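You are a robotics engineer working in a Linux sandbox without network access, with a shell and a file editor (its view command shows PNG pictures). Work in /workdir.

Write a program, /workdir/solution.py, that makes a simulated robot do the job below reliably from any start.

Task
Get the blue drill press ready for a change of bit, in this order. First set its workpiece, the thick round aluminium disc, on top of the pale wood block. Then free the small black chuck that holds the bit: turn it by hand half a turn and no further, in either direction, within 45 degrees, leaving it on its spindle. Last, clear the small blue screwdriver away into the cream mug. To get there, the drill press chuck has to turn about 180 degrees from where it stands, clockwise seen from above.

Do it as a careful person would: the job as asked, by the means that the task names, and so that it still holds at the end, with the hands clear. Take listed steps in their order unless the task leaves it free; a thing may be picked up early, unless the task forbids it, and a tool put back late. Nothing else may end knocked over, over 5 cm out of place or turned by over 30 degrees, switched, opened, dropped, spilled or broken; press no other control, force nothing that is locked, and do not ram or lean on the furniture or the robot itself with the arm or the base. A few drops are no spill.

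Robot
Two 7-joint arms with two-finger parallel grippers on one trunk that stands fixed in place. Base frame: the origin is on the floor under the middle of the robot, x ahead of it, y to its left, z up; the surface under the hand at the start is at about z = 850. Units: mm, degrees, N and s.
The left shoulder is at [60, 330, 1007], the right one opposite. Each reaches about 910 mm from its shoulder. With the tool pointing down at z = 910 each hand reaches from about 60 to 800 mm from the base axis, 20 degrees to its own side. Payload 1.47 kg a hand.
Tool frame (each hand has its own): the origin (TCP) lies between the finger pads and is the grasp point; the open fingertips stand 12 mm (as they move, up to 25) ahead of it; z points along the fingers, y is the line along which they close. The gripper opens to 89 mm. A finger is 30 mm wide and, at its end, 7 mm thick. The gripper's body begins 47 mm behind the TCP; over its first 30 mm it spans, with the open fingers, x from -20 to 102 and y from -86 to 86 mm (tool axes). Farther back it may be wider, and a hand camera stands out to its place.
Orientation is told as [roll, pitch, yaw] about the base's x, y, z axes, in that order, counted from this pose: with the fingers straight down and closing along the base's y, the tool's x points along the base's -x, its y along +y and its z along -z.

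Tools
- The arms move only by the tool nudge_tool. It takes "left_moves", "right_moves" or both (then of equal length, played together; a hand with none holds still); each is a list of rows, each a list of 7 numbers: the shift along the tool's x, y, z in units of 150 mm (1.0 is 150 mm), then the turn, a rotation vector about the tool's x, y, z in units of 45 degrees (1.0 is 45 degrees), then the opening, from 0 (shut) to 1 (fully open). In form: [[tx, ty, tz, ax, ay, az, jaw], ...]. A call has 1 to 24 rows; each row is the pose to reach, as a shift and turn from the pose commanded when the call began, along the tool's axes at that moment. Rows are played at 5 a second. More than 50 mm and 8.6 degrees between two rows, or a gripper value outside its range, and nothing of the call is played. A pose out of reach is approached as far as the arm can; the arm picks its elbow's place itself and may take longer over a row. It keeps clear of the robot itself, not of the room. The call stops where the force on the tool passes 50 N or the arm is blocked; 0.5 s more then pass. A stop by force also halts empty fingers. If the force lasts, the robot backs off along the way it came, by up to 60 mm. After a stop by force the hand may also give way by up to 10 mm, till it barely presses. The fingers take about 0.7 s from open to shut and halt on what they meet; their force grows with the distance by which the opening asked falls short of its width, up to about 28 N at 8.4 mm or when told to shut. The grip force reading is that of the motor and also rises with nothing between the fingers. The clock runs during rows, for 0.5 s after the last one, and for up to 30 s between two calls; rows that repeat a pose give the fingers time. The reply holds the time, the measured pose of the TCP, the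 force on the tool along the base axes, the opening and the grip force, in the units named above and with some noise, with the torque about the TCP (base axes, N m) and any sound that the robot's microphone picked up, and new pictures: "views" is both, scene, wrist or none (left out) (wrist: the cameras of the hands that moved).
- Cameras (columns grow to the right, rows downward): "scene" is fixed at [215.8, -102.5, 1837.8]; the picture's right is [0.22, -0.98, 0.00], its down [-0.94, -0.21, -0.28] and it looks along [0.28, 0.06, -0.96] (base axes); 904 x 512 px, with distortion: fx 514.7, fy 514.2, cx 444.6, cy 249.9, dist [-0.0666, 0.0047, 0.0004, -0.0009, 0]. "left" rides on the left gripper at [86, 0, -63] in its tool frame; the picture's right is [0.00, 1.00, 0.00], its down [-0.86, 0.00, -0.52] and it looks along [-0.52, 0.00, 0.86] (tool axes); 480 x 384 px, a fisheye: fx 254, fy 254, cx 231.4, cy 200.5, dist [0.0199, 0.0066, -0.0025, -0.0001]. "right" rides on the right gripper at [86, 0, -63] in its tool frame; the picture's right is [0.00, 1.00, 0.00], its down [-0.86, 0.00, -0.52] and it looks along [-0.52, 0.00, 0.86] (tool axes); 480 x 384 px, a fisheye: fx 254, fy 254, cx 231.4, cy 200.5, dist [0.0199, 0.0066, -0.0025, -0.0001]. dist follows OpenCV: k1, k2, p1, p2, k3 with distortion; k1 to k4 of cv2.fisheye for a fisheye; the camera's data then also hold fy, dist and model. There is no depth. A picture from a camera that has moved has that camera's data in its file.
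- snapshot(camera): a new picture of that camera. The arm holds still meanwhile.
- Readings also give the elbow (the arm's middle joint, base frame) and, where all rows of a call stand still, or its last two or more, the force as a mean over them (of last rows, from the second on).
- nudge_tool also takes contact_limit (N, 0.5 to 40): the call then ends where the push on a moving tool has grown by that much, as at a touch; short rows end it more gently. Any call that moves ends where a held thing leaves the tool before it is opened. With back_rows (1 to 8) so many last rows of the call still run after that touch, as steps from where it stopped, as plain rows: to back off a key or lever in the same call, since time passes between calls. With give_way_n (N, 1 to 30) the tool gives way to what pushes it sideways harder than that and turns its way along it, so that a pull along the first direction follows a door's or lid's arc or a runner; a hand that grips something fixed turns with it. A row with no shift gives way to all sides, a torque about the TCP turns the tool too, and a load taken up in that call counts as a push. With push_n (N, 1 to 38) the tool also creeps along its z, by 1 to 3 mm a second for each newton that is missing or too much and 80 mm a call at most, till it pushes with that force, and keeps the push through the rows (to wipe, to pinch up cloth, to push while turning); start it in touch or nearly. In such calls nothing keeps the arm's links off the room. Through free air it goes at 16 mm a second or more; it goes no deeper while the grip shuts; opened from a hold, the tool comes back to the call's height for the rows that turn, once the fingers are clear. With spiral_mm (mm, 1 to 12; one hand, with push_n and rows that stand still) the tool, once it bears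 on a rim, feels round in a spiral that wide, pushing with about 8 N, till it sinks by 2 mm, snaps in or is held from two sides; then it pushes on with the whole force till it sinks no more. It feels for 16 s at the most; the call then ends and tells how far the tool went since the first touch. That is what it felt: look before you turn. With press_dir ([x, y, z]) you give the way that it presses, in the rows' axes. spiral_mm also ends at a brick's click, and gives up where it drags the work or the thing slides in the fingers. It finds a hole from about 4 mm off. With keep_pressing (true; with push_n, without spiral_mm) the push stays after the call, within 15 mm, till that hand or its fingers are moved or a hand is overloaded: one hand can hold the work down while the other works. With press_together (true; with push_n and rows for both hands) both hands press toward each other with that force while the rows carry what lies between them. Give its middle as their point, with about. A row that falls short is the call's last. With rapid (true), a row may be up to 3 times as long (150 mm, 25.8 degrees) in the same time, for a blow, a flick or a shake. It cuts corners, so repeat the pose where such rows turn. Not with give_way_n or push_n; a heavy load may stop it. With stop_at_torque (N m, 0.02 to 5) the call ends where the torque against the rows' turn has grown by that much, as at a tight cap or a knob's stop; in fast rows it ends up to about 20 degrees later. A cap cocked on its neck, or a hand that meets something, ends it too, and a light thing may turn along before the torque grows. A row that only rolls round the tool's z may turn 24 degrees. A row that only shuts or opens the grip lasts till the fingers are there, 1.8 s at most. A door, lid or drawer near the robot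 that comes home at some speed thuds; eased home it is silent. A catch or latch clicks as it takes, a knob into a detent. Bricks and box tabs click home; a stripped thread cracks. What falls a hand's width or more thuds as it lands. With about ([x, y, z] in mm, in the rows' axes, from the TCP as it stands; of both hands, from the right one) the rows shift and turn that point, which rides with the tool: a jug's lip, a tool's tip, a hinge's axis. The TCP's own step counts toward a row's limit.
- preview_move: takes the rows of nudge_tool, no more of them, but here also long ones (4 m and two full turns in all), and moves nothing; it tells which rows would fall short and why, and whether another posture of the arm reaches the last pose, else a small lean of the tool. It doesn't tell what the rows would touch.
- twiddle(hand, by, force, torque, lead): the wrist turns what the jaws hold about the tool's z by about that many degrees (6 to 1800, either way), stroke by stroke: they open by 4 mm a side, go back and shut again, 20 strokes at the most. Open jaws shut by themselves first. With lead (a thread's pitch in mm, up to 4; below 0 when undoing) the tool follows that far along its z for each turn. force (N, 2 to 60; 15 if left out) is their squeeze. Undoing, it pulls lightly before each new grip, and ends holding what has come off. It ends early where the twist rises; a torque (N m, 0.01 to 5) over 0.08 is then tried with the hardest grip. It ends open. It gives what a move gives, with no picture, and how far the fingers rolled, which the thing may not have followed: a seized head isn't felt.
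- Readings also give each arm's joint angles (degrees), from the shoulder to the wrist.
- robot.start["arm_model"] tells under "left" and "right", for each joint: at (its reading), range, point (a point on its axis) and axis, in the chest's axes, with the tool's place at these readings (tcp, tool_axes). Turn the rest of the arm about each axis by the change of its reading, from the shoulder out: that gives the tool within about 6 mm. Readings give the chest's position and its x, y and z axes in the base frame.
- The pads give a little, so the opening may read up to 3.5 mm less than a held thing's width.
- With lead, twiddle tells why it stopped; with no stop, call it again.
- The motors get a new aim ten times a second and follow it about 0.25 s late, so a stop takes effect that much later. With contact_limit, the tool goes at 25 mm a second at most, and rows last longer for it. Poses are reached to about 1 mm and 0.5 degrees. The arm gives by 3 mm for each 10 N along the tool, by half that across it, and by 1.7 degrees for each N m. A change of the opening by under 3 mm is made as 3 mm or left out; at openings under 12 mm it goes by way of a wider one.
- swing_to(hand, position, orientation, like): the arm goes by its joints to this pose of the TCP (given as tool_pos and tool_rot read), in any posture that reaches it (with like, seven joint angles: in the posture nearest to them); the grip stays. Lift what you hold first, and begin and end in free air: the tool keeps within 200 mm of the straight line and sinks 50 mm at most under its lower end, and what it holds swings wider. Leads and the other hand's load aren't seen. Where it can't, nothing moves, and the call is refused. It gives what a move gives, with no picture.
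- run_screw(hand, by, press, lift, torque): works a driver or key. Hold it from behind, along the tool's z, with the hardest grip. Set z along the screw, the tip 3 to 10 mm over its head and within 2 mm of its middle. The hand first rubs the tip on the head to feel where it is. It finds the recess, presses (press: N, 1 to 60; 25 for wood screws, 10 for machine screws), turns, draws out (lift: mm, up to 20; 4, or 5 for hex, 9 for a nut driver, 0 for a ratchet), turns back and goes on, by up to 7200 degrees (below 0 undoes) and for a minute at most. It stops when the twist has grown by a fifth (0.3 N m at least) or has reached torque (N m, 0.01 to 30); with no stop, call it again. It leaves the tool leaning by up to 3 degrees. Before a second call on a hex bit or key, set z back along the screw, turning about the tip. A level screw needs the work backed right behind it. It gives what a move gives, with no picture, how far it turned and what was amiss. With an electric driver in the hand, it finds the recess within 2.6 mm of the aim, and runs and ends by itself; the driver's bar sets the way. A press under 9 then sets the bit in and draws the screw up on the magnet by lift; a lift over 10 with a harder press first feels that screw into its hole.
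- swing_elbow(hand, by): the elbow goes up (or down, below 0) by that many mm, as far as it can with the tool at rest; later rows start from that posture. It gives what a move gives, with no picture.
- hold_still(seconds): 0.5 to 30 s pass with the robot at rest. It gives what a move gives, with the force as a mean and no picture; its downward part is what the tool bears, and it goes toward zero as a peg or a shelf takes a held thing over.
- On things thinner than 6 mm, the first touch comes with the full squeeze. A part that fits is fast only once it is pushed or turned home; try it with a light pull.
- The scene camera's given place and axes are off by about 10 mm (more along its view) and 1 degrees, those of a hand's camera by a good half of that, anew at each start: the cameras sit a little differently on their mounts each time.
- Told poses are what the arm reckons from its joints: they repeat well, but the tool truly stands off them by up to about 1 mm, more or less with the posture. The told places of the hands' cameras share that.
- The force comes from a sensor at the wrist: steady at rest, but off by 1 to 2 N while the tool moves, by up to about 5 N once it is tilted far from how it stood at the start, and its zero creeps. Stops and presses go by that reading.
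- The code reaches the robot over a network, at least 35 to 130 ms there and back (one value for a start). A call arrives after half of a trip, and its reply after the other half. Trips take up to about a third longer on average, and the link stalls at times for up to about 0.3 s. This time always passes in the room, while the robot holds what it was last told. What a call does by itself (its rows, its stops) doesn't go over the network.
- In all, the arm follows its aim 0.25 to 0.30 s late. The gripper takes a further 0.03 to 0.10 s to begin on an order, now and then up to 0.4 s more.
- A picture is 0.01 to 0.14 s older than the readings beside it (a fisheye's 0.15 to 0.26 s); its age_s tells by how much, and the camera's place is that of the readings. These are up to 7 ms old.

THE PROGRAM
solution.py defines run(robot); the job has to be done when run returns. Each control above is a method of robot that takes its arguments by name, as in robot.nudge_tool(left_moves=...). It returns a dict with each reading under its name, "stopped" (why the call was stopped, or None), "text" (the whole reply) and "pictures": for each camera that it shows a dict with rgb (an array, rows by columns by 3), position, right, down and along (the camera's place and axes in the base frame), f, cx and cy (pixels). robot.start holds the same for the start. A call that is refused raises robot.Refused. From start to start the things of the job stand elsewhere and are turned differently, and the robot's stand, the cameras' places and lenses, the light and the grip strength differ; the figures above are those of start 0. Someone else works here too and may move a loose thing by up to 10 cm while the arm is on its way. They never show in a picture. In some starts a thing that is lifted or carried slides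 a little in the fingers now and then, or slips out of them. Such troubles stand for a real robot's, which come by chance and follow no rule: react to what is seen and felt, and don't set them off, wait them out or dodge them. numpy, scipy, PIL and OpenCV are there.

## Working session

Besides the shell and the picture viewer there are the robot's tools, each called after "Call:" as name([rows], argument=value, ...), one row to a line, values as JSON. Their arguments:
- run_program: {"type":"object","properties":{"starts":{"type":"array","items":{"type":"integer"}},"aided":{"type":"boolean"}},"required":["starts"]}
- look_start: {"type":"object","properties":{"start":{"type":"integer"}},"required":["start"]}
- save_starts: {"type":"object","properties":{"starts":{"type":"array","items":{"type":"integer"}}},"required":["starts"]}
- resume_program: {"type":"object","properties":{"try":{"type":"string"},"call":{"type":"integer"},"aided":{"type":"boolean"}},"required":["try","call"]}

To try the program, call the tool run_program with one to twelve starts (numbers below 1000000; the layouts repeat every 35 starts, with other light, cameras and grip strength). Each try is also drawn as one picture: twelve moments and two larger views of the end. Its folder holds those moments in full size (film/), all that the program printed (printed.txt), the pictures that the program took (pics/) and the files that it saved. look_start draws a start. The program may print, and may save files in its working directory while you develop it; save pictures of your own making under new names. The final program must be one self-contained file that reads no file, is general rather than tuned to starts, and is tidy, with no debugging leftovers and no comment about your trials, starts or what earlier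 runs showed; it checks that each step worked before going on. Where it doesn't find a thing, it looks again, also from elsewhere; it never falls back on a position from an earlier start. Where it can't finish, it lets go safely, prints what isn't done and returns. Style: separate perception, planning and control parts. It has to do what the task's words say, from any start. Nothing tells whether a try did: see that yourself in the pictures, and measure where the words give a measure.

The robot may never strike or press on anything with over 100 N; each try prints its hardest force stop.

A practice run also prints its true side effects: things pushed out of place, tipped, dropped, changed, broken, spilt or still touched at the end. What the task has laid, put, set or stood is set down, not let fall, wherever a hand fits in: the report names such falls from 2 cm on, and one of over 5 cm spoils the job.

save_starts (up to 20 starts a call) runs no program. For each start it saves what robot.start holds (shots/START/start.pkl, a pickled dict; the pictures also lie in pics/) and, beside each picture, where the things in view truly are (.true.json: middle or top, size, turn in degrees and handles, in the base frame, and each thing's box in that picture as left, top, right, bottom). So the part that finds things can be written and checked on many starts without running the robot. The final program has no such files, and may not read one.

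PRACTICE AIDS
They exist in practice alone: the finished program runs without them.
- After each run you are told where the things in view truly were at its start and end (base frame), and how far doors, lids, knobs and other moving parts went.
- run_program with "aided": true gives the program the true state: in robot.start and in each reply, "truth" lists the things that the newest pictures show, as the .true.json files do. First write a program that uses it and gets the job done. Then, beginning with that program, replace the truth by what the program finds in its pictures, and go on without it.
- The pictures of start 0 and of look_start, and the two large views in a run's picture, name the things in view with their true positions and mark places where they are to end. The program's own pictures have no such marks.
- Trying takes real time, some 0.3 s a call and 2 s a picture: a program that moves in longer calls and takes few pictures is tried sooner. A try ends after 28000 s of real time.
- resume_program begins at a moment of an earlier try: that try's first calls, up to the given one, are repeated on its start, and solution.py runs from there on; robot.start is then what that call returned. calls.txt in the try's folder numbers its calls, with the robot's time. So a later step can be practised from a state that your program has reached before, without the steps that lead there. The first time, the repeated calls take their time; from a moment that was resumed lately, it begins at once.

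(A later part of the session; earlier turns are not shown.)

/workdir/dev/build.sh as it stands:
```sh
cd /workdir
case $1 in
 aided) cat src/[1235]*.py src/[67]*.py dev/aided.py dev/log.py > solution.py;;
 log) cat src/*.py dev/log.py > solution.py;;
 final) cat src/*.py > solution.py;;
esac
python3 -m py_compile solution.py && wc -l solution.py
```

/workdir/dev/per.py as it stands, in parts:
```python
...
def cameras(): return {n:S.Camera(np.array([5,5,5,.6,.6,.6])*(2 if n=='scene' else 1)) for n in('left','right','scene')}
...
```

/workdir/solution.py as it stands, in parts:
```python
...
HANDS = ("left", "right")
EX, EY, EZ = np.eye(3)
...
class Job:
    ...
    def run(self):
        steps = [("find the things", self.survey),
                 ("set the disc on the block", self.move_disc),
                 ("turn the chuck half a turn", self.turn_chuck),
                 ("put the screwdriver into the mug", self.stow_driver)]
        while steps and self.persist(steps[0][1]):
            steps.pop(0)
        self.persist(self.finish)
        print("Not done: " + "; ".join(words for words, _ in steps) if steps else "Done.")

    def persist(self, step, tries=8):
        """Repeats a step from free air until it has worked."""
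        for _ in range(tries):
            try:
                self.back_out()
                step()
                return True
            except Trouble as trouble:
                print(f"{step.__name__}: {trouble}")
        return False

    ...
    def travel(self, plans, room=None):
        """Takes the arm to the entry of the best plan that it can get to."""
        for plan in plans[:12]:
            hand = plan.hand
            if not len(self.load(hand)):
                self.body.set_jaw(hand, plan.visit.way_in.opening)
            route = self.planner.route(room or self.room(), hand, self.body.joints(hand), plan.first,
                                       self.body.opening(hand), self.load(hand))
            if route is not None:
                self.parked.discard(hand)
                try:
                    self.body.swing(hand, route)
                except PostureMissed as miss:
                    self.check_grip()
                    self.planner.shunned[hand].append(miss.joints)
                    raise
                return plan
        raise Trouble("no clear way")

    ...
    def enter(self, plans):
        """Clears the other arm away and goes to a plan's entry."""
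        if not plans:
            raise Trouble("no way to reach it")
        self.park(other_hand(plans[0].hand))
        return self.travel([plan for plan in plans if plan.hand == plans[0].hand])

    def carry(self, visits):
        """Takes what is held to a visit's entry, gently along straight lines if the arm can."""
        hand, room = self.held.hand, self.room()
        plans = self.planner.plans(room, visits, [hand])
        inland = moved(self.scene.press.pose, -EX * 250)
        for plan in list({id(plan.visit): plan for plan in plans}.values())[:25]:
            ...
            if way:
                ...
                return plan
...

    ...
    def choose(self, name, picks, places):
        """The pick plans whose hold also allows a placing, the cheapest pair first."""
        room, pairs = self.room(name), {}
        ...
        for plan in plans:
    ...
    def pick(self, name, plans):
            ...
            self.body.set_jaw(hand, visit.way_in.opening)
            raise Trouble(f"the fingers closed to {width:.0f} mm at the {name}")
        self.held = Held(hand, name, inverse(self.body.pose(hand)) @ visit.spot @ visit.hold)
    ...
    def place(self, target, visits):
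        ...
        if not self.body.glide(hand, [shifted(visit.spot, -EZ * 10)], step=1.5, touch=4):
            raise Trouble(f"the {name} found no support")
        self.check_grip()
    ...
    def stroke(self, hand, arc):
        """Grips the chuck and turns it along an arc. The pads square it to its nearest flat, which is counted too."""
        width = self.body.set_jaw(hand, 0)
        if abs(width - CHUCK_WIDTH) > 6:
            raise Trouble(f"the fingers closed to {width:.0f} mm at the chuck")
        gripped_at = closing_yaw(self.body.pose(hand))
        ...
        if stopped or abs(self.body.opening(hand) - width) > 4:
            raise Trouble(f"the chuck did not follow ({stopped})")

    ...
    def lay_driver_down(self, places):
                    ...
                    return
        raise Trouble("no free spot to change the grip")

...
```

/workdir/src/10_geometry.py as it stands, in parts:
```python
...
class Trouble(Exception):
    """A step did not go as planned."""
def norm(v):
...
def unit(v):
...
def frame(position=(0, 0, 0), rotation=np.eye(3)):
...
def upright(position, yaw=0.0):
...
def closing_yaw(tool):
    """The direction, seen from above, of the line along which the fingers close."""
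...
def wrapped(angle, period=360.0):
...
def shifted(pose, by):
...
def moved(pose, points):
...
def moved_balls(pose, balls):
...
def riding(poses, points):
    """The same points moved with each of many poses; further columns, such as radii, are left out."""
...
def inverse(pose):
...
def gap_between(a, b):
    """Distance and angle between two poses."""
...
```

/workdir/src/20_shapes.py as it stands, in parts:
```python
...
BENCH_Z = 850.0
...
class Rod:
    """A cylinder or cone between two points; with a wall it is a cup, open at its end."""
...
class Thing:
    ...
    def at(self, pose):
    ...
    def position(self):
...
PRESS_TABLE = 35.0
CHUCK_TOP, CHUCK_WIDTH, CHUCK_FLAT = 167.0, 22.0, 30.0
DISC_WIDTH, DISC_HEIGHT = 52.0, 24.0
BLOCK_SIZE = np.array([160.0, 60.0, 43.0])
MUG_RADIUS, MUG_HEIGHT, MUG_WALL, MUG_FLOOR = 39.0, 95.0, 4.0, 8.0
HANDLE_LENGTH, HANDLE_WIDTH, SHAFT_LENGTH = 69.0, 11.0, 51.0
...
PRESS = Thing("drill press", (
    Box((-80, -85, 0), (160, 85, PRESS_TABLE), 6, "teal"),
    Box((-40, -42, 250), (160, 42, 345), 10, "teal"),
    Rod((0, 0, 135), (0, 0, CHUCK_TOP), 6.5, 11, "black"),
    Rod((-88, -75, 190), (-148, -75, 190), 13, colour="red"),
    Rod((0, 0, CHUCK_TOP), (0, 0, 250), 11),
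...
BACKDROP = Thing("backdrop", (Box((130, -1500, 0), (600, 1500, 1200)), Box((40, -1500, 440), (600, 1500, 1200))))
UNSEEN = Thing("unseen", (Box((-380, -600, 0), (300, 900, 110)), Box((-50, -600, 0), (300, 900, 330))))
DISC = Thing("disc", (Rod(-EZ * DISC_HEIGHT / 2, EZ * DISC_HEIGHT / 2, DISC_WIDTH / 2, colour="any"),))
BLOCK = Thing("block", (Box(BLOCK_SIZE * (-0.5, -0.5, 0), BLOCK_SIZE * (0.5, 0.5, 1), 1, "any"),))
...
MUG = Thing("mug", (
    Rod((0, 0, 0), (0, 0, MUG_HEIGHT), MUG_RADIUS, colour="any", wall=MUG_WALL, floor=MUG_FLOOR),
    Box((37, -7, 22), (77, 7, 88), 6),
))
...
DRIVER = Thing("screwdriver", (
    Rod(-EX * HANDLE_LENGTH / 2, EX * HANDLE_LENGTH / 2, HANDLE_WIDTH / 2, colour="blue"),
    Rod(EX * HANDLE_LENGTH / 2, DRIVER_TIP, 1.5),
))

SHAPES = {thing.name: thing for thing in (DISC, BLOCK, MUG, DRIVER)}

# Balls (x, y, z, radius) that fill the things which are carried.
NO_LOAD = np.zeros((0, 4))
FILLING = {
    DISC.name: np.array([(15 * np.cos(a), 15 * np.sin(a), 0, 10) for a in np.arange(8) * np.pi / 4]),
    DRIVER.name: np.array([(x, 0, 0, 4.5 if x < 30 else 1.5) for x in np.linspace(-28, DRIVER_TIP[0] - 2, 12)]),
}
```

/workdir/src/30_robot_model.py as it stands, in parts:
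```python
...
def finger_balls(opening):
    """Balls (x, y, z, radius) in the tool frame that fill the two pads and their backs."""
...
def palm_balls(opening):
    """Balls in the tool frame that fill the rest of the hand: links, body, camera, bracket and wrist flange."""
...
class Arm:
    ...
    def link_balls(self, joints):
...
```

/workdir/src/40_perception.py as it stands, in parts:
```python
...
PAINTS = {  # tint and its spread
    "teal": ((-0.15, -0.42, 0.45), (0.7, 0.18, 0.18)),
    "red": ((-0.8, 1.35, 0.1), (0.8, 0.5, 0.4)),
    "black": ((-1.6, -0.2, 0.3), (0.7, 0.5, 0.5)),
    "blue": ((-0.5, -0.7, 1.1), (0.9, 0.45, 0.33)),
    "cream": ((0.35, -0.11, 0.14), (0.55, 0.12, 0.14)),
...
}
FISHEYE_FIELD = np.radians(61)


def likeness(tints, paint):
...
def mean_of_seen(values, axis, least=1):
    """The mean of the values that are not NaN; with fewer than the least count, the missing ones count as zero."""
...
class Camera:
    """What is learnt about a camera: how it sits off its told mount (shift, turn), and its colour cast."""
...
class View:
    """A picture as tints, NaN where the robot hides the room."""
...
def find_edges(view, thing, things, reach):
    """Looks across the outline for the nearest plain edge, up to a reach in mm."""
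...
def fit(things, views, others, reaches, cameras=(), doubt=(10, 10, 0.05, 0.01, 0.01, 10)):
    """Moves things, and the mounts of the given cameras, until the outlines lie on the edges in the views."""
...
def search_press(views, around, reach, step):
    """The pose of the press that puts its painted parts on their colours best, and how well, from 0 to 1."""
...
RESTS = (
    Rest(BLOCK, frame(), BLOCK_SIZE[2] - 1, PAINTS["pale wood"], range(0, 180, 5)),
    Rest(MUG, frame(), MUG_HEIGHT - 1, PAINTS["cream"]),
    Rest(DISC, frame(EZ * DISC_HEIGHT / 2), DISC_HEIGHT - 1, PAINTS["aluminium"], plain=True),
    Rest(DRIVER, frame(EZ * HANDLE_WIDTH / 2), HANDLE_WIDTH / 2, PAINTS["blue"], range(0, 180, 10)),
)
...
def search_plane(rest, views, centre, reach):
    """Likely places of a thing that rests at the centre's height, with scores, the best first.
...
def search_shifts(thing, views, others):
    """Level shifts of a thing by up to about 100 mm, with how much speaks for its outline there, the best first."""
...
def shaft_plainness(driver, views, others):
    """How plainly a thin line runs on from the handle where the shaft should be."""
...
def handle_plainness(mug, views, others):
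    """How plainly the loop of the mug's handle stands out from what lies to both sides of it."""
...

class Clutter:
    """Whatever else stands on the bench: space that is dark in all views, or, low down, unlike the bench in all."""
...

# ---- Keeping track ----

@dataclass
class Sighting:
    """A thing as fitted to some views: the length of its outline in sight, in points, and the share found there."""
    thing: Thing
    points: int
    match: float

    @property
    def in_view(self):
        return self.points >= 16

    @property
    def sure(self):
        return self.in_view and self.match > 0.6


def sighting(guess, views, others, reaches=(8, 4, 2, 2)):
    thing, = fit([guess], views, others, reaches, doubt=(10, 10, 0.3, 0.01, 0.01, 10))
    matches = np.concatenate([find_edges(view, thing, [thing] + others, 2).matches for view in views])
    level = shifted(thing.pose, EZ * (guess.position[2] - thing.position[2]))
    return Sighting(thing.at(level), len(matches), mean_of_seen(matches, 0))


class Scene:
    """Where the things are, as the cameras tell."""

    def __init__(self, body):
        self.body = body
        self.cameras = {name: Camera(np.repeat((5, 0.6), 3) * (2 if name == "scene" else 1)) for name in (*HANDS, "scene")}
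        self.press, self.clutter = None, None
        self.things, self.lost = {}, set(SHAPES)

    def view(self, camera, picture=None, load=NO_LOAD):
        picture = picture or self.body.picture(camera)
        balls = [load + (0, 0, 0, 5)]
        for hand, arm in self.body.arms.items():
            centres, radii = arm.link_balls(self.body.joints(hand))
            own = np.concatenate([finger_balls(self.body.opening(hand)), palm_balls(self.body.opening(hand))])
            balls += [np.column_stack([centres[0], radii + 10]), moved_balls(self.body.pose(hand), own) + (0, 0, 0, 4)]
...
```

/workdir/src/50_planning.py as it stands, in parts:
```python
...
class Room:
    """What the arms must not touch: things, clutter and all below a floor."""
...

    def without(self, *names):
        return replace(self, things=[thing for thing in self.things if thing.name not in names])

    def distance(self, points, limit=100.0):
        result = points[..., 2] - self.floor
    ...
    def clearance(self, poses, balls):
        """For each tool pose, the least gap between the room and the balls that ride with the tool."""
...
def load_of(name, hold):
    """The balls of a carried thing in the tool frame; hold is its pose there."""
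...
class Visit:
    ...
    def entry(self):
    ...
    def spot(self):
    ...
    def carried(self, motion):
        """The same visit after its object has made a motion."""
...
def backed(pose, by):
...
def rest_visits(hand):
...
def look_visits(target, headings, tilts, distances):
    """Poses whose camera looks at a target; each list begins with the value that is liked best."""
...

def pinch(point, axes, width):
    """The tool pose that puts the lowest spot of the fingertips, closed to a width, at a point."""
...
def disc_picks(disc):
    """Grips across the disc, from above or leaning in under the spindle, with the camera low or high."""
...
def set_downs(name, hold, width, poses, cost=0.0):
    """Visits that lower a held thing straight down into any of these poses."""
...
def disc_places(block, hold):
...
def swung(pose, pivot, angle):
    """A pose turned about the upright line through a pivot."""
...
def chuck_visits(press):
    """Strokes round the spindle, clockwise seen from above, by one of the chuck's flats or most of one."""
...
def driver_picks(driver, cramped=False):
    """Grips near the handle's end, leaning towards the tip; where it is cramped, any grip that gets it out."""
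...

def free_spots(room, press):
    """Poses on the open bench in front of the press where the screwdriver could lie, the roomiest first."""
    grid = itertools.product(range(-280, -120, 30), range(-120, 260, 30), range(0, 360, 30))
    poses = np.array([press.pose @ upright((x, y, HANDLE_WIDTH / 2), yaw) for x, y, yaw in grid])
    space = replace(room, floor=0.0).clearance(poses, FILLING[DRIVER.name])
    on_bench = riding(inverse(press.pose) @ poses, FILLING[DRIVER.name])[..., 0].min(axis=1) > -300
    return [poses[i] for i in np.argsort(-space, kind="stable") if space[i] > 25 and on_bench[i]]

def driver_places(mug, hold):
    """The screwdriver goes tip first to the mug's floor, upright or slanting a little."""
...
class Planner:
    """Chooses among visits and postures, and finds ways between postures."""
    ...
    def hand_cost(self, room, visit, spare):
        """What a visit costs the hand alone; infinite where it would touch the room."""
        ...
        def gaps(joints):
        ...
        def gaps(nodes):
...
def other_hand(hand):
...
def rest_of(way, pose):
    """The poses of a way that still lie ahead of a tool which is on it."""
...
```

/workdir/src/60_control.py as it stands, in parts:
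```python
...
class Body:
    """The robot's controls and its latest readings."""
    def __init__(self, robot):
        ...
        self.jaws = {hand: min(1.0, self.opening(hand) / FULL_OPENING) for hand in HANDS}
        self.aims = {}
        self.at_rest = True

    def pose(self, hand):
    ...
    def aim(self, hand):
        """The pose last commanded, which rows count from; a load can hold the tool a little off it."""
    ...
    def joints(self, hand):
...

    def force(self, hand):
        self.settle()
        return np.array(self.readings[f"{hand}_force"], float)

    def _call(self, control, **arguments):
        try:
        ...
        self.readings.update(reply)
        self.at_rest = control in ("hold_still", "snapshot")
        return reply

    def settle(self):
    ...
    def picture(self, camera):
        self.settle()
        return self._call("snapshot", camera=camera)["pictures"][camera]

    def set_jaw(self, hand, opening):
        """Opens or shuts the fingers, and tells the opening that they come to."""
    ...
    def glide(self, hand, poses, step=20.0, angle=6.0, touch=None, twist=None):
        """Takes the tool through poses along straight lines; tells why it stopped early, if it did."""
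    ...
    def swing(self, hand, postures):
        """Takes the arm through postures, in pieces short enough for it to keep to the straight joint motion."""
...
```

View /workdir/out/a.png

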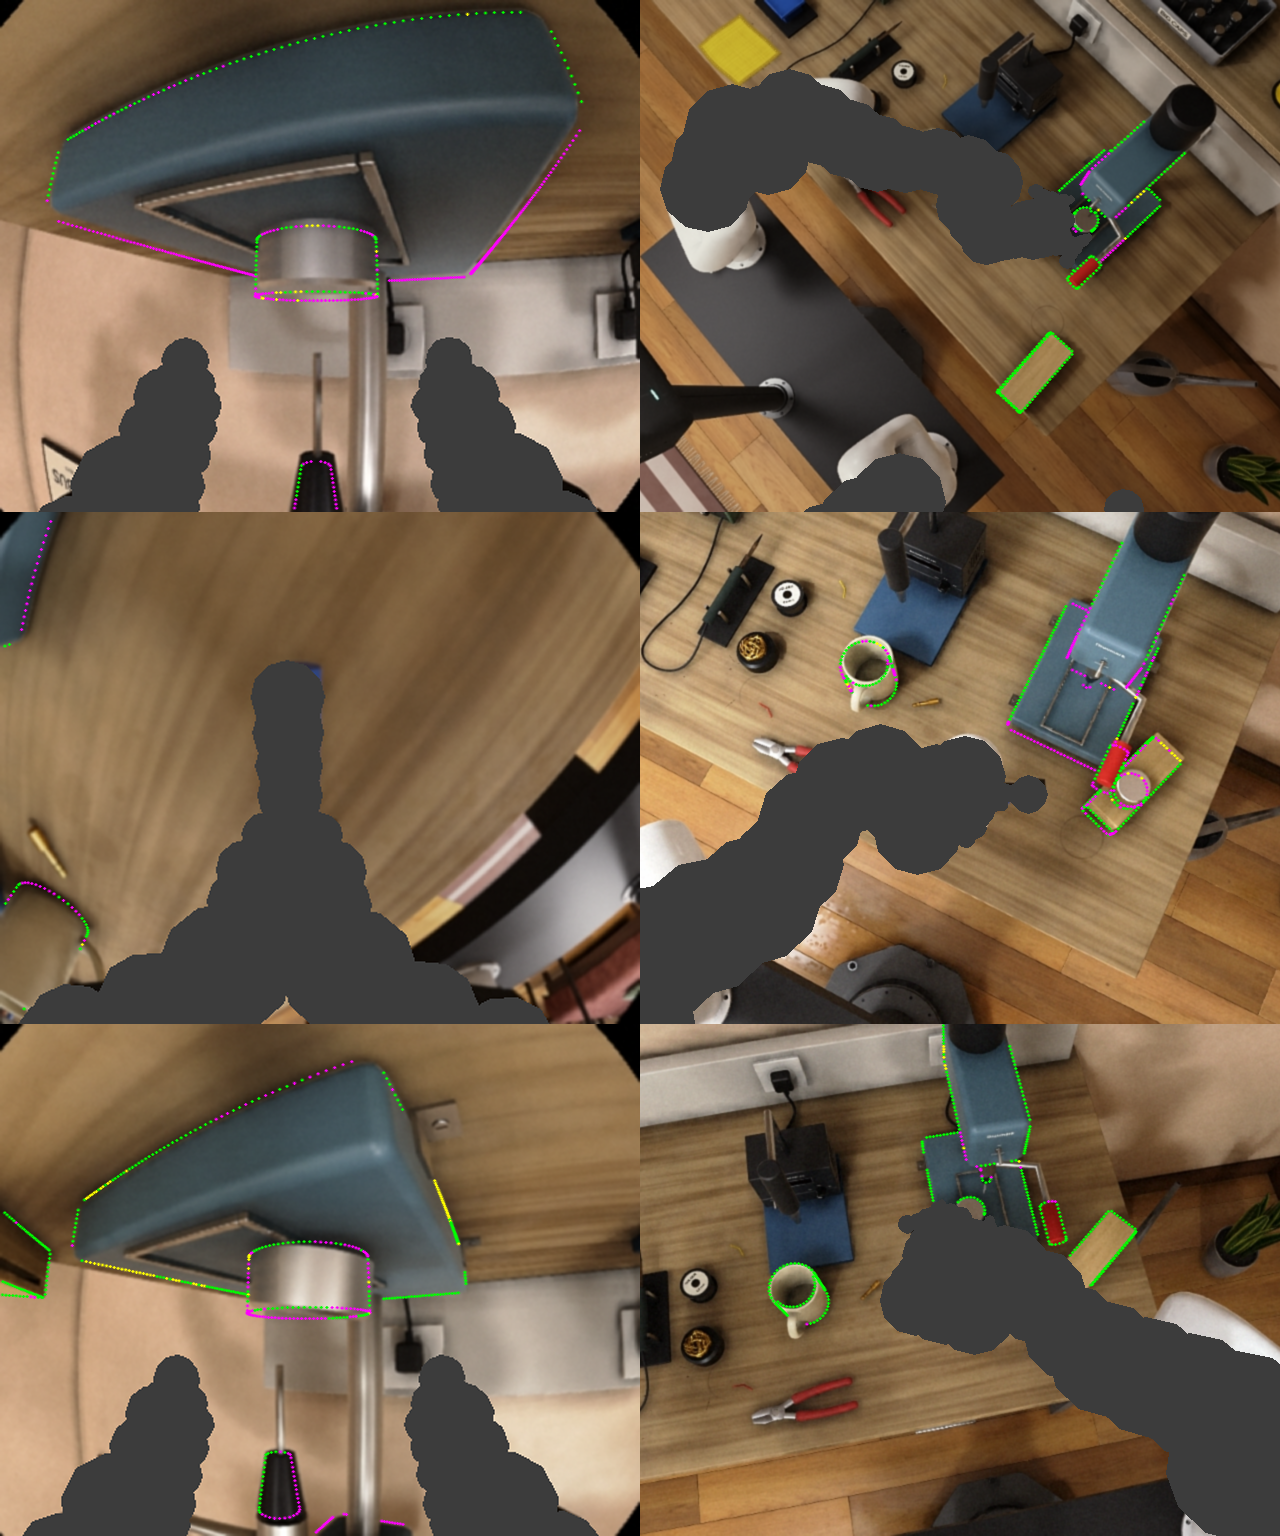

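```bash
cd /workdir && export OMP_NUM_THREADS=1 && python3 - <<'E'
p='src/40_perception.py'; s=open(p).read()
s=s[:s.index('# ---- Keeping track ----')]+'''# ---- Keeping track ----

@dataclass
class Sighting:
    """A thing as fitted to some views: the length of its outline in sight, in points, and the share found there."""
    thing: Thing
    points: int
    match: float

    @property
    def in_view(self):
        return self.points >= 16

    @property
    def sure(self):
        return self.in_view and self.match > 0.6

    @property
    def gone(self):
        return self.in_view and self.match < 0.4


def sighting(guess, views, others, reaches=(8, 4, 2, 2)):
    thing, = fit([guess], views, others, reaches, doubt=(10, 10, 0.4, 0.01, 0.01, 10))
    matches = np.concatenate([find_edges(view, thing, [thing] + others, 2).matches for view in views])
    level = shifted(thing.pose, EZ * (guess.position[2] - thing.position[2]))
    return Sighting(thing.at(level), len(matches), mean_of_seen(matches, 0))


class Scene:
    """Where the things are, as the cameras tell. For a lost thing, it keeps the place to begin looking at."""

    def __init__(self, body):
        self.body = body
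        self.cameras = {name: Camera(np.repeat((5, 0.6), 3) * (2 if name == "scene" else 1)) for name in CAMERAS}
        self.press, self.clutter = None, None
        self.things, self.lost = {}, {}
        self.driver_stowed = False

    def view(self, camera, load=NO_LOAD):
        picture = self.body.picture(camera)
        balls = [load + (0, 0, 0, 5)]
        for hand, arm in self.body.arms.items():
            centres, radii = arm.link_balls(self.body.joints(hand))
            own = np.concatenate([finger_balls(self.body.opening(hand)), palm_balls(self.body.opening(hand))])
            balls += [np.column_stack([centres[0], radii + 10]), moved_balls(self.body.pose(hand), own) + (0, 0, 0, 4)]
        return View(self.cameras[camera], picture, np.concatenate(balls))

    def others(self, name):
        return [self.press] + [thing for thing in self.things.values() if thing.name != name]

    def spot_press(self, views):
        """Finds the press roughly, by its colours, anywhere within the arms' reach."""
        score, pose = search_press(views, np.array([750, 0, BENCH_Z]), (300, 450), 15)
        self.press = PRESS.at(pose) if score > 0.5 else None

    def take_stock(self, views):
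        """Measures the cameras and all things together in views from several sides."""
        bench = moved(self.press.pose, grid(range(-300, -100, 15), range(-200, 400, 15), [0]).reshape(-1, 3))
        for camera in self.cameras.values():
            tints = np.concatenate([view.tints(bench) for view in views if view.camera is camera])
            camera.mount = np.zeros(6)
            if np.isfinite(tints[:, 0]).sum() > 100:
                camera.bench = camera.bench + np.nanmedian(tints, axis=0)
        pose = search_press([view for view in views if view.fisheye], self.press.position, (48, 48), 6)[1]
        self.press, = fit([PRESS.at(pose)], views, [], (35, 25, 15, 8, 5, 3), self.cameras.values())
        if not sighting(self.press, views, [], ()).sure:
            self.press = None
            raise Trouble("the drill press does not show clearly")
        self.things, self.lost = {}, {rest.shape.name: None for rest in RESTS}
        self.update(views)
        if self.lost:
            raise Trouble(f"no {' and no '.join(self.lost)} is seen")
        self.press, *things = fit([self.press, *self.things.values()], views, [], (14, 9, 5, 3, 3), self.cameras.values())
        self.things = {thing.name: thing for thing in things}
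        self.clutter = Clutter(views, self.press, [self.press, *things])

    def update(self, views, target=None):
        """Checks the things against new views, the target closely, and searches for those that are lost."""
        for name in list(self.things):
            self._follow(name, views, name == target)
        if DRIVER.name in self.lost and MUG.name in self.things and handle_in_mug(self.things[MUG.name], views) > 0.5:
            self.things.pop(DRIVER.name, None)
            del self.lost[DRIVER.name]
            self.driver_stowed = True
        for name in list(self.lost):
            self._search(name, views)

    def _follow(self, name, views, closely):
        known, others = self.things[name], self.others(name)
        there = sighting(known, views, others)
        if closely or there.gone:
            shifts = search_shifts(known, views, others)
            stayed = max((evidence for evidence, thing in shifts if norm(thing.position - known.position) < 8), default=0)
            rival, guess = shifts[0] if shifts else (0, known)
            if rival > 1.4 * stayed + 8 and (seen := sighting(guess, views, others)).sure:
                self._note(seen.thing)
            elif there.sure or there.in_view and not there.gone and stayed > 0.7 * rival:
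                self._note(there.thing if there.sure else known)
            elif there.in_view:
                self.lost[name] = known.position

    def _note(self, thing):
        self.things[thing.name] = thing
        self.lost.pop(thing.name, None)

    def _search(self, name, views):
        """Searches round the place where the thing stood, or else the whole bench, on all that may bear it."""
        known, others, candidates = self.things.get(name), self.others(name), []
        centre, reach = (known.position, (200, 200)) if known else (self.press.position + (-110, 120, 0), (320, 470))
        supports = [(self.press, PRESS_TABLE), (self.things.get(BLOCK.name), BLOCK_SIZE[2])]
        supports = [(thing, height) for thing, height in supports if thing and thing.name != name]
        for rest, level in itertools.product(RESTS, [0] + [height for _, height in supports]):
            if rest.shape.name == name:
                for score, guess in search_plane(rest, views, np.array([*centre[:2], BENCH_Z + level]), reach):
                    under = np.array([[*guess.position[:2], BENCH_Z + 15]])
                    if level == max([0] + [height for thing, height in supports if thing.distance(under)[0] < 0]):
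                        candidates.append((score, guess))
        for score, guess in sorted(candidates, key=lambda pair: -pair[0])[:3]:
            if score > 0.36 and (seen := sighting(guess, views, others)).sure:
                self._note(turned_right(seen.thing, views, others))
                return

    def disc_is_on_block(self):
        x, y, z = moved(inverse(self.things[BLOCK.name].pose), self.things[DISC.name].position)
        return abs(x) < BLOCK_SIZE[0] / 2 - DISC_WIDTH / 2 and abs(y) < 12 and abs(z - BLOCK_SIZE[2] - DISC_HEIGHT / 2) < 6


'''
s=s.replace('''class Clutter:''','''def turned_right(thing, views, others):
    """Settles what the outline leaves open: which way the screwdriver points, and where the mug's handle is."""
    if thing.name == DRIVER.name:
        return max((thing.at(thing.pose @ upright((0, 0, 0), yaw)) for yaw in (0, 180)),
                   key=lambda driver: shaft_plainness(driver, views, others))
    if thing.name == MUG.name:
        return max((thing.at(upright(thing.position, yaw)) for yaw in range(0, 360, 8)),
                   key=lambda mug: handle_plainness(mug, views, others + [replace(thing, solids=thing.solids[:1])]))
    return thing


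def handle_in_mug(mug, views):
    """How well the views show the screwdriver's handle where it would be with the tip in the mug, from 0 to 1."""
    spots = grid(*[np.arange(-32, 33, 4)] * 2, [0]).reshape(-1, 3)
    spots = mug.position + spots[norm(spots) < 33]
    tips, mouths = spots[::3, None] + EZ * MUG_FLOOR, spots[None] + EZ * MUG_HEIGHT
    handles = tips[:, :, None] + unit(mouths - tips)[:, :, None] * (SHAFT_LENGTH + np.linspace(35, 64, 6))[:, None]
    alike = np.concatenate([likeness(view.tints(handles), PAINTS["blue"]) for view in views], axis=-1)
    return mean_of_seen(alike, -1, 5).max()


class Clutter:''')
s=s.replace("FISHEYE_FIELD = np.radians(61)\n",'CAMERAS = (*HANDS, "scene")\nFISHEYE_FIELD = np.radians(61)\n')
open(p,'w').write(s)

p='src/20_shapes.py'; s=open(p).read()
s=s.replace('''
SHAPES = {''','''# Where its handle may stand out of the mug, in the mug's frame.
DRIVER_IN_MUG = Thing("stowed screwdriver", (Rod((0, 0, MUG_HEIGHT), (0, 0, 130), 55),))

SHAPES = {''')
open(p,'w').write(s)

p='src/60_control.py'; s=open(p).read()
s=s.replace('''        self.aims = {}
        self.at_rest = True
''','''        self.aims, self.at_rest = {}, True
        self.fresh_pictures = dict(robot.start["pictures"])
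''')
s=s.replace('''        self.at_rest = control in ("hold_still", "snapshot")
''','''        self.at_rest, self.fresh_pictures = control in ("hold_still", "snapshot"), {}
''')
s=s.replace('''        return self._call("snapshot", camera=camera)["pictures"][camera]''','''        return self.fresh_pictures.pop(camera, None) or self._call("snapshot", camera=camera)["pictures"][camera]''')
s=s.replace('''    def force(self, hand):
        self.settle()
        return np.array(self.readings[f"{hand}_force"], float)

''','')
open(p,'w').write(s)

p='src/50_planning.py'; s=open(p).read()
s=s.replace('''    def without(self, *names):
        return replace(self, things=[thing for thing in self.things if thing.name not in names])

''','')
s=s.replace('''def free_spots(room, press):
    """Poses on the open bench in front of the press where the screwdriver could lie, the roomiest first."""
    grid = itertools.product(range(-280, -120, 30), range(-120, 260, 30), range(0, 360, 30))
    poses = np.array([press.pose @ upright((x, y, HANDLE_WIDTH / 2), yaw) for x, y, yaw in grid])
    space = replace(room, floor=0.0).clearance(poses, FILLING[DRIVER.name])
    on_bench = riding(inverse(press.pose) @ poses, FILLING[DRIVER.name])[..., 0].min(axis=1) > -300
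''','''def free_spots(room, press, name):
    """Poses on the open bench in front of the press where a thing could lie, the roomiest first."""
    places = itertools.product(range(-280, -120, 30), range(-120, 260, 30), range(0, 360, 30))
    poses = np.array([press.pose @ upright((x, y, -SHAPES[name].solids[0].low[2]), yaw) for x, y, yaw in places])
    space = replace(room, floor=0.0).clearance(poses, FILLING[name])
    on_bench = riding(inverse(press.pose) @ poses, FILLING[name])[..., 0].min(axis=1) > -300
''')
s=s.replace('''def pinch(point''','''def survey_visits(press, hand, aside):
    """Three sets of looks at the hand's side of the press and of the bench, all turned aside by an angle."""
    looks = {"right": (((-170, -50, 0), 20, 0), ((-50, 0, 70), 45, 25), ((-50, 20, 70), -15, 30)),
             "left": (((-150, 220, 0), -20, 0), ((-50, 60, 70), -45, 25), ((-30, 230, 70), 15, 25))}
    side = 1 if hand == "right" else -1
    return [look_visits(moved(press.pose, np.array(target)), heading + aside + side * np.array([0, 15, -15, 30, -30]),
                        (tilt, tilt + 10, tilt - 10), (400, 440, 480, 540)) for target, heading, tilt in looks[hand]]


def search_visits(press, place):
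    """Sets of looks from above: at a place from three sides, then along the bench."""
    looks = [(place, heading) for heading in (0, 55, -55)]
    looks += [(moved(press.pose, np.array([-170, y, 0])), 0) for y in (-100, 120, 340)]
    return [look_visits(target, heading + np.array([0, 15, -15, 30, -30]), (0, -15, 15), (300, 360, 430))
            for target, heading in looks]


def pinch(point''')
open(p,'w').write(s)
E
cat > src/70_job.py <<'E'
# ======================================================================================================================
# The job
# ======================================================================================================================

HALF_TURN = 180.0
WIDTHS = {DISC.name: DISC_WIDTH, DRIVER.name: HANDLE_WIDTH}


@dataclass
class Held:
    hand: str
    name: str
    hold: np.ndarray


class Job:
    def __init__(self, robot):
        self.body = Body(robot)
        self.scene = Scene(self.body)
        self.planner = Planner(self.body.arms, self.body.joints)
        self.held = None
        self.parked = set()
        self.way_back = {}
        self.survey_turns = itertools.cycle((0, 18, -18))
        self.turned, self.chuck_left_at = 0.0, None

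    def run(self):
        steps = [("find the things", self.survey),
                 ("set the disc on the block", self.move_disc),
                 ("turn the chuck half a turn", self.turn_chuck),
                 ("put the screwdriver into the mug", self.stow_driver),
                 ("check that all still holds", self.review)]
        while steps and self.persist(steps[0][1]):
            steps.pop(0)
        if self.held and not self.persist(self.put_aside, 3):
            self.persist(self.let_go, 1)
        self.persist(self.park_both)
        print("Not done: " + "; ".join(words for words, _ in steps) if steps else "Done.")

    def persist(self, step, tries=10):
        """Repeats a step from free air until it has worked."""
        for _ in range(tries):
            try:
                self.back_out()
                step()
                return True
            except Trouble as trouble:
                print(f"{step.__name__}: {trouble}")
        return False

    # ---- Getting about ----

    def room(self, left_out=None):
        scene = self.scene
        if not scene.press:
            return Room([UNSEEN.at(upright((620, 0, BENCH_Z)))])
        things = [scene.press, BACKDROP.at(scene.press.pose)]
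        if not scene.clutter:
            return Room(things + [UNSEEN.at(scene.press.pose)])
        if scene.driver_stowed:
            things.append(DRIVER_IN_MUG.at(scene.things[MUG.name].pose))
        return Room(things + [thing for name, thing in scene.things.items() if name != left_out], scene.clutter)

    def load(self, hand):
        return load_of(self.held.name, self.held.hold) if self.held and self.held.hand == hand else NO_LOAD

    def travel(self, plans):
        """Takes the arm to the entry of the best plan that it can get to."""
        for plan in plans[:12]:
            hand, loaded = plan.hand, len(self.load(plan.hand))
            opening = self.body.opening(hand) if loaded else plan.visit.way_in.opening
            route = self.planner.route(self.room(), hand, self.body.joints(hand), plan.first, opening, self.load(hand))
            if route is not None:
                self.parked.discard(hand)
                if not loaded:
                    self.body.set_jaw(hand, opening)
                try:
                    self.body.swing(hand, route)
                except PostureMissed as miss:
                    self.check_grip()
                    self.planner.shunned[hand].append(miss.joints)
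                    raise
                return plan
        raise Trouble("no clear way")

    def park(self, hand):
        if hand not in self.parked and not len(self.load(hand)):
            self.travel(self.planner.plans(self.room(), rest_visits(hand), [hand]))
            self.parked.add(hand)

    def park_both(self):
        for hand in HANDS:
            self.park(hand)

    def enter(self, plans):
        """Clears the other arm away and goes to a plan's entry."""
        if not plans:
            raise Trouble("no way to reach it")
        self.park(other_hand(plans[0].hand))
        return self.travel([plan for plan in plans if plan.hand == plans[0].hand])

    def carry(self, visits):
        """Takes what is held to a visit's entry, gently along straight lines if the arm can."""
        hand, room = self.held.hand, self.room()
        plans = self.planner.plans(room, visits, [hand])
        inland = moved(self.scene.press.pose, -EX * 250)
        self.park(other_hand(hand))
        for plan in list({id(plan.visit): plan for plan in plans}.values())[:25]:
            way = self.planner.carry(room, hand, self.body.aim(hand), plan.visit, inland)
            if way:
                self.advance(hand, way, step=14, angle=4)
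                return plan
        return self.enter(plans)

    def advance(self, hand, poses, **manner):
        try:
            self.body.reach(hand, poses, **manner)
        finally:
            self.check_grip()

    def approach(self, plan, target=None):
        """Follows the way in up to its last stretch. Looks at each halt, and goes along with small shifts of the target."""
        hand, visit, planned_for = plan.hand, plan.visit, self.scene.things.get(target)
        for stage in range(len(visit.way_in.poses) - 1):
            if stage:
                self.advance(hand, [visit.way_in.poses[stage]], step=15, touch=8 if self.held else None)
            self.scene.update(self.views(hand, "scene"), target)
            self.check_grip()
            if target in self.scene.lost:
                self.planner.shunned[hand].append(plan.first)
                raise Trouble(f"the {target} is not seen where it was")
            way_so_far = visit.way_in.poses[:stage + 1]
            if target:
                visit = plan.visit.carried(self.scene.things[target].pose @ inverse(planned_for.pose))
            distance, angle = gap_between(visit.spot, plan.visit.spot)
            if distance > 10 or angle > 10:
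                raise Trouble(f"the {target} has moved")
            if not np.isfinite(self.planner.hand_cost(self.room(None if self.held else target), visit, -2.5)):
                raise Trouble("something is in the way")
            self.way_back[hand] = (way_so_far + [visit.way_in.poses[stage + 1]])[::-1]
        return visit

    def leave(self, hand, visit):
        self.way_back[hand] = visit.way_out.poses
        self.advance(hand, visit.way_out.poses[1:], step=12)
        del self.way_back[hand]

    def back_out(self):
        """Returns the hands to free air."""
        for hand in list(self.way_back):
            self.body.glide(hand, rest_of(self.way_back.pop(hand), self.body.pose(hand)), step=12, touch=25)
        self.check_grip()

    def check_grip(self):
        held = self.held
        if held and self.body.opening(held.hand) < WIDTHS[held.name] * 0.8 - 3:
            self.held = None
            self.scene.lost[held.name] = self.body.pose(held.hand)[:3, 3] * (1, 1, 0) + EZ * BENCH_Z
            raise Trouble(f"the {held.name} slipped out")

    # ---- Looking ----

    def views(self, *cameras):
        load = moved_balls(self.body.pose(self.held.hand), self.load(self.held.hand)) if self.held else NO_LOAD
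        return [self.scene.view(camera, load) for camera in cameras]

    def look_from(self, visits, hands):
        """Takes one of the hands to one of the looks, and tells what its camera sees there."""
        plan = self.enter(self.planner.plans(self.room(), visits, hands, spare=15))
        return self.views(plan.hand)

    def survey(self):
        scene, views, aside = self.scene, [], next(self.survey_turns)
        if not scene.press:
            scene.spot_press(self.views(*CAMERAS))
        for hand in HANDS:
            if not scene.press:
                ahead = look_visits(np.array([600, 0, BENCH_Z]), aside + np.array([0, 20, -20]), (10, 0, 20), (500, 560))
                scene.spot_press(self.look_from(ahead, [hand]) + self.views("scene"))
        if not scene.press:
            raise Trouble("no drill press is seen")
        for hand in HANDS[::-1]:
            for visits in survey_visits(scene.press, hand, aside):
                views += self.look_from(visits, [hand])
        self.park_both()
        scene.take_stock(views + self.views("scene"))

    def find(self, *names):
        """Makes sure of the places of things, looking from more and more sides for any that is lost."""
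        busy = [self.held.hand] if self.held else []
        self.scene.update(self.views("scene", *busy))
        for name in names:
            views = []
            for visits in search_visits(self.scene.press, self.scene.lost[name]) if name in self.scene.lost else ():
                try:
                    views += self.look_from(visits, [hand for hand in HANDS if hand not in busy])
                except Trouble:
                    continue
                views += self.views("scene")
                self.scene.update(views, name)
                if name not in self.scene.lost:
                    break
            if name in self.scene.lost:
                raise Trouble(f"the {name} is not to be found")

    # ---- Picking and placing ----

    def choose(self, name, picks, places):
        """The pick plans whose hold also allows a placing, the cheapest pair first."""
        room, pairs = self.room(name), {}
        plans = self.planner.plans(room, picks)
        for plan in plans:
            key, here = (plan.hand, plan.visit.kind), self.body.joints(plan.hand)
            if key not in pairs and sum(map(np.isfinite, pairs.values())) < 5:
                after = self.planner.plans(room, places(plan.visit.hold), [plan.hand])
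                pairs[key] = min((place.cost + (travel(plan.last, place.first) - travel(here, place.first)) / 2
                                  for place in after), default=np.inf)
        plans = [replace(plan, cost=plan.cost + pairs.get((plan.hand, plan.visit.kind), np.inf)) for plan in plans]
        return sorted((plan for plan in plans if np.isfinite(plan.cost)), key=lambda plan: plan.cost)

    def pick(self, name, plans):
        plan = self.enter(plans)
        hand, visit = plan.hand, self.approach(plan, name)
        try:
            self.body.reach(hand, [visit.spot], step=5, touch=8)
            width = self.body.set_jaw(hand, 0)
            if not -5 < width - WIDTHS[name] < 3:
                raise Trouble(f"the fingers closed to {width:.0f} mm at the {name}")
        except Trouble:
            self.body.set_jaw(hand, visit.way_in.opening)
            self.planner.shunned[hand].append(plan.first)
            self.scene.lost[name] = self.scene.things[name].position
            raise
        self.held = Held(hand, name, inverse(self.body.pose(hand)) @ visit.spot @ visit.hold)
        del self.scene.things[name]
        self.leave(hand, visit)

    def place(self, visits, target=None):
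        """Carries what is held to a visit, lowers it until it touches, and lets go."""
        hand, name = self.held.hand, self.held.name
        visit = self.approach(self.carry(visits), target)
        touched = self.body.glide(hand, [shifted(visit.spot, -EZ * 12)], step=1.5, touch=4)
        self.check_grip()
        if not touched:
            if target:
                self.scene.lost[target] = self.scene.things[target].position
            raise Trouble(f"the {name} found no support")
        self.scene.things[name] = SHAPES[name].at(visit.spot @ visit.hold)
        visit = visit.carried(frame(self.body.pose(hand)[:3, 3] - visit.spot[:3, 3]))
        self.held = None
        self.body.set_jaw(hand, visit.way_out.opening)
        self.leave(hand, visit)
        return hand

    def bench_places(self):
        name = self.held.name
        return set_downs(name, self.held.hold, WIDTHS[name], free_spots(self.room(), self.scene.press, name)[:400])

    def put_aside(self):
        if self.held:
            self.place(self.bench_places())

    def let_go(self):
        """Lowers what is held onto whatever is below it."""
        if self.held:
            hand, width, start = self.held.hand, WIDTHS[self.held.name], self.body.pose(self.held.hand)
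            self.body.glide(hand, [shifted(start, EZ * (BENCH_Z - start[2, 3]))], step=4, touch=4)
            self.held = None
            self.body.set_jaw(hand, width + 20)
            self.body.glide(hand, [start], touch=25)

    # ---- The steps ----

    def move_disc(self):
        def places(hold):
            return disc_places(self.scene.things[BLOCK.name], hold)

        self.find(BLOCK.name, DISC.name)
        if not self.held:
            if self.scene.disc_is_on_block():
                return
            self.pick(DISC.name, self.choose(DISC.name, disc_picks(self.scene.things[DISC.name]), places))
        hand = self.place(places(self.held.hold), BLOCK.name)
        self.scene.update(self.views(hand, "scene"), DISC.name)
        if DISC.name in self.scene.lost or not self.scene.disc_is_on_block():
            raise Trouble("the disc is not seen in the middle of the block")

    def turn_chuck(self):
        self.find()
        plan = self.enter(self.planner.plans(self.room(), chuck_visits(self.scene.press)))
        hand, (stroke,), visit = plan.hand, plan.visit.kind, self.approach(plan)
        pivot, grip = self.scene.press.position, visit.spot
        self.body.reach(hand, [grip], step=5, touch=8)
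        while self.turned < HALF_TURN - CHUCK_FLAT / 2:
            self.body.reach(hand, [grip])
            try:
                self.stroke(hand, [swung(grip, pivot, -angle) for angle in np.linspace(0, stroke, 7)[1:]])
            finally:
                self.body.set_jaw(hand, visit.way_in.opening)
                self.way_back[hand] = [backed(self.body.aim(hand), by) for by in (0, 45, 120)]
        self.back_out()

    def stroke(self, hand, arc):
        """Grips the chuck and turns it along an arc. The pads square it to its nearest flat, which is counted too."""
        width = self.body.set_jaw(hand, 0)
        if abs(width - CHUCK_WIDTH) > 6:
            raise Trouble(f"the fingers closed to {width:.0f} mm at the chuck")
        gripped_at = closing_yaw(self.body.pose(hand))
        if self.chuck_left_at is not None:
            self.turned += wrapped(self.chuck_left_at - gripped_at, CHUCK_FLAT)
        stopped = self.body.glide(hand, arc, twist=1.2)
        self.chuck_left_at = closing_yaw(self.body.pose(hand))
        self.turned += wrapped(gripped_at - self.chuck_left_at)
        if stopped or abs(self.body.opening(hand) - width) > 4:
            raise Trouble(f"the chuck did not follow ({stopped})")

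    def stow_driver(self):
        def places(hold):
            return driver_places(self.scene.things[MUG.name], hold)

        def picks(driver):
            return self.choose(DRIVER.name, driver_picks(driver), places)

        self.find(MUG.name, DRIVER.name)
        if self.scene.driver_stowed:
            return
        if not self.held:
            self.pick(DRIVER.name, picks(self.scene.things[DRIVER.name]) or self.lay_driver_out(picks))
        hand = self.place(places(self.held.hold), MUG.name)
        self.doubt_driver()
        self.scene.update(self.views(hand, "scene"))
        self.find(DRIVER.name)
        if not self.scene.driver_stowed:
            raise Trouble("the screwdriver is not in the mug")

    def lay_driver_out(self, picks):
        """Moves the screwdriver to where a hand can take it with a grip that suits the mug; tells these picks."""
        cramped = driver_picks(self.scene.things[DRIVER.name], cramped=True)
        self.pick(DRIVER.name, self.planner.plans(self.room(DRIVER.name), cramped))
        tried = []
        for plan in self.planner.plans(self.room(), self.bench_places(), [self.held.hand]):
            lying = plan.visit.spot @ self.held.hold
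            if len(tried) < 12 and all(np.greater(gap_between(lying, pose), (80, 40)).any() for pose in tried):
                tried.append(lying)
                if picks(DRIVER.at(lying)):
                    self.place([plan.visit])
                    return picks(self.scene.things[DRIVER.name])
        raise Trouble("no free spot to change the grip")

    def doubt_driver(self):
        """Takes the screwdriver for lost until it is seen in the mug."""
        self.scene.things.pop(DRIVER.name, None)
        self.scene.lost[DRIVER.name] = self.scene.things[MUG.name].position
        self.scene.driver_stowed = False

    def review(self):
        """With the hands clear, looks whether both things are still in their places, and puts right what isn't."""
        self.park_both()
        self.move_disc()
        self.doubt_driver()
        self.stow_driver()


def run(robot):
    Job(robot).run()
E
cat > dev/log.py <<'E'

# ---------------- development only ----------------
import pickle as _pickle, sys as _sys, time as _time
_LOG=[]
def _stack(n=2):
    f=_sys._getframe(n); st=[]
    while f and len(st)<10: st.append(f.f_code.co_name); f=f.f_back
    return st
_call0=Body._call
def _call(self,control,**a):
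    r=_call0(self,control,**a); st=_stack(); J=_JOB[0]
    pics={k:{**{x:y for x,y in v.items() if x!='rgb'},'png':cv2.imencode('.png',v['rgb'])[1]} for k,v in (r.get('pictures') or {}).items()} if control=='snapshot' else {}
    _LOG.append(dict(control=control,args=a,stack=st,pics=pics,held=J.held and (J.held.hand,J.held.name,J.held.hold.copy()),things={k:v.pose.copy() for k,v in J.scene.things.items()},lost=dict(J.scene.lost),
        press=J.scene.press and J.scene.press.pose,r={k:v for k,v in self.readings.items() if k not in('pictures','arm_model')}))
    if r.get('stopped') and st[1]!='place' and 'left the tool' not in r['stopped']: print('  stop',len(_LOG),st[1:4],r['stopped'][:90])
    return r
Body._call=_call
_UP=[]
_update0=Scene.update
def _update(self,views,target=None):
    before=dict(self.things); lost=set(self.lost); _update0(self,views,target); st=_stack()
    _UP.append(dict(i=len(_LOG),target=target,stack=st,n=len(views),before={k:v.pose for k,v in before.items()},after={k:v.pose for k,v in self.things.items()},lost=(lost,set(self.lost)),stowed=self.driver_stowed))
    if 'take_stock' in st: return
    for k,v in self.things.items():
        if k in before and norm(v.position-before[k].position)>6: print('  moved',len(_LOG),k,(v.position-before[k].position).round())
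        elif k in lost and k not in self.lost: print('  found',len(_LOG),k,v.position.round())
    if set(self.lost)-lost: print('  lost',len(_LOG),set(self.lost)-lost,st[0])
Scene.update=_update
_enter0=Job.enter
def _enter(self,plans):
    if _stack()[0]=='carry': print('  swing carry')
    return _enter0(self,plans)
Job.enter=_enter
_JOB=[]
def run(robot):
    job=Job(robot); _JOB.append(job)
    try: job.run()
    finally:
        sc=job.scene
        _pickle.dump(dict(start=dict(robot.start),log=_LOG,up=_UP,cameras={k:(c.mount,c.bench) for k,c in sc.cameras.items()},clutter=sc.clutter and (sc.clutter.corner,sc.clutter.gaps.astype(np.float16))),open('log.pkl','wb'))
        print(f"calls {len(_LOG)} cpu {_time.process_time():.0f} turned {job.turned:.0f}")
E
sed -i '/aided/d' dev/build.sh; bash dev/build.sh log; df -h /workdir | tail -1; du -sh runs
```

```text
1880 solution.py
/dev/vda        252G  3.1G   79G   4% /
1.5G	runs
```

```bash
cd /workdir && python3 - <<'E'
p='src/70_job.py'; s=open(p).read()
s=s.replace('''        self.scene.things[name] = SHAPES[name].at(visit.spot @ visit.hold)
''','''        self.scene.things[name] = SHAPES[name].at(visit.spot @ visit.hold)
        if target == MUG.name:
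            self.doubt_driver()
''')
s=s.replace('''        self.doubt_driver()
        self.scene.update(self.views(hand, "scene"))
        self.find(DRIVER.name)
''','''        self.scene.update(self.views(hand))
        self.find(DRIVER.name)
''')
open(p,'w').write(s)
E
bash dev/build.sh log
```

```text
1881 solution.py
```

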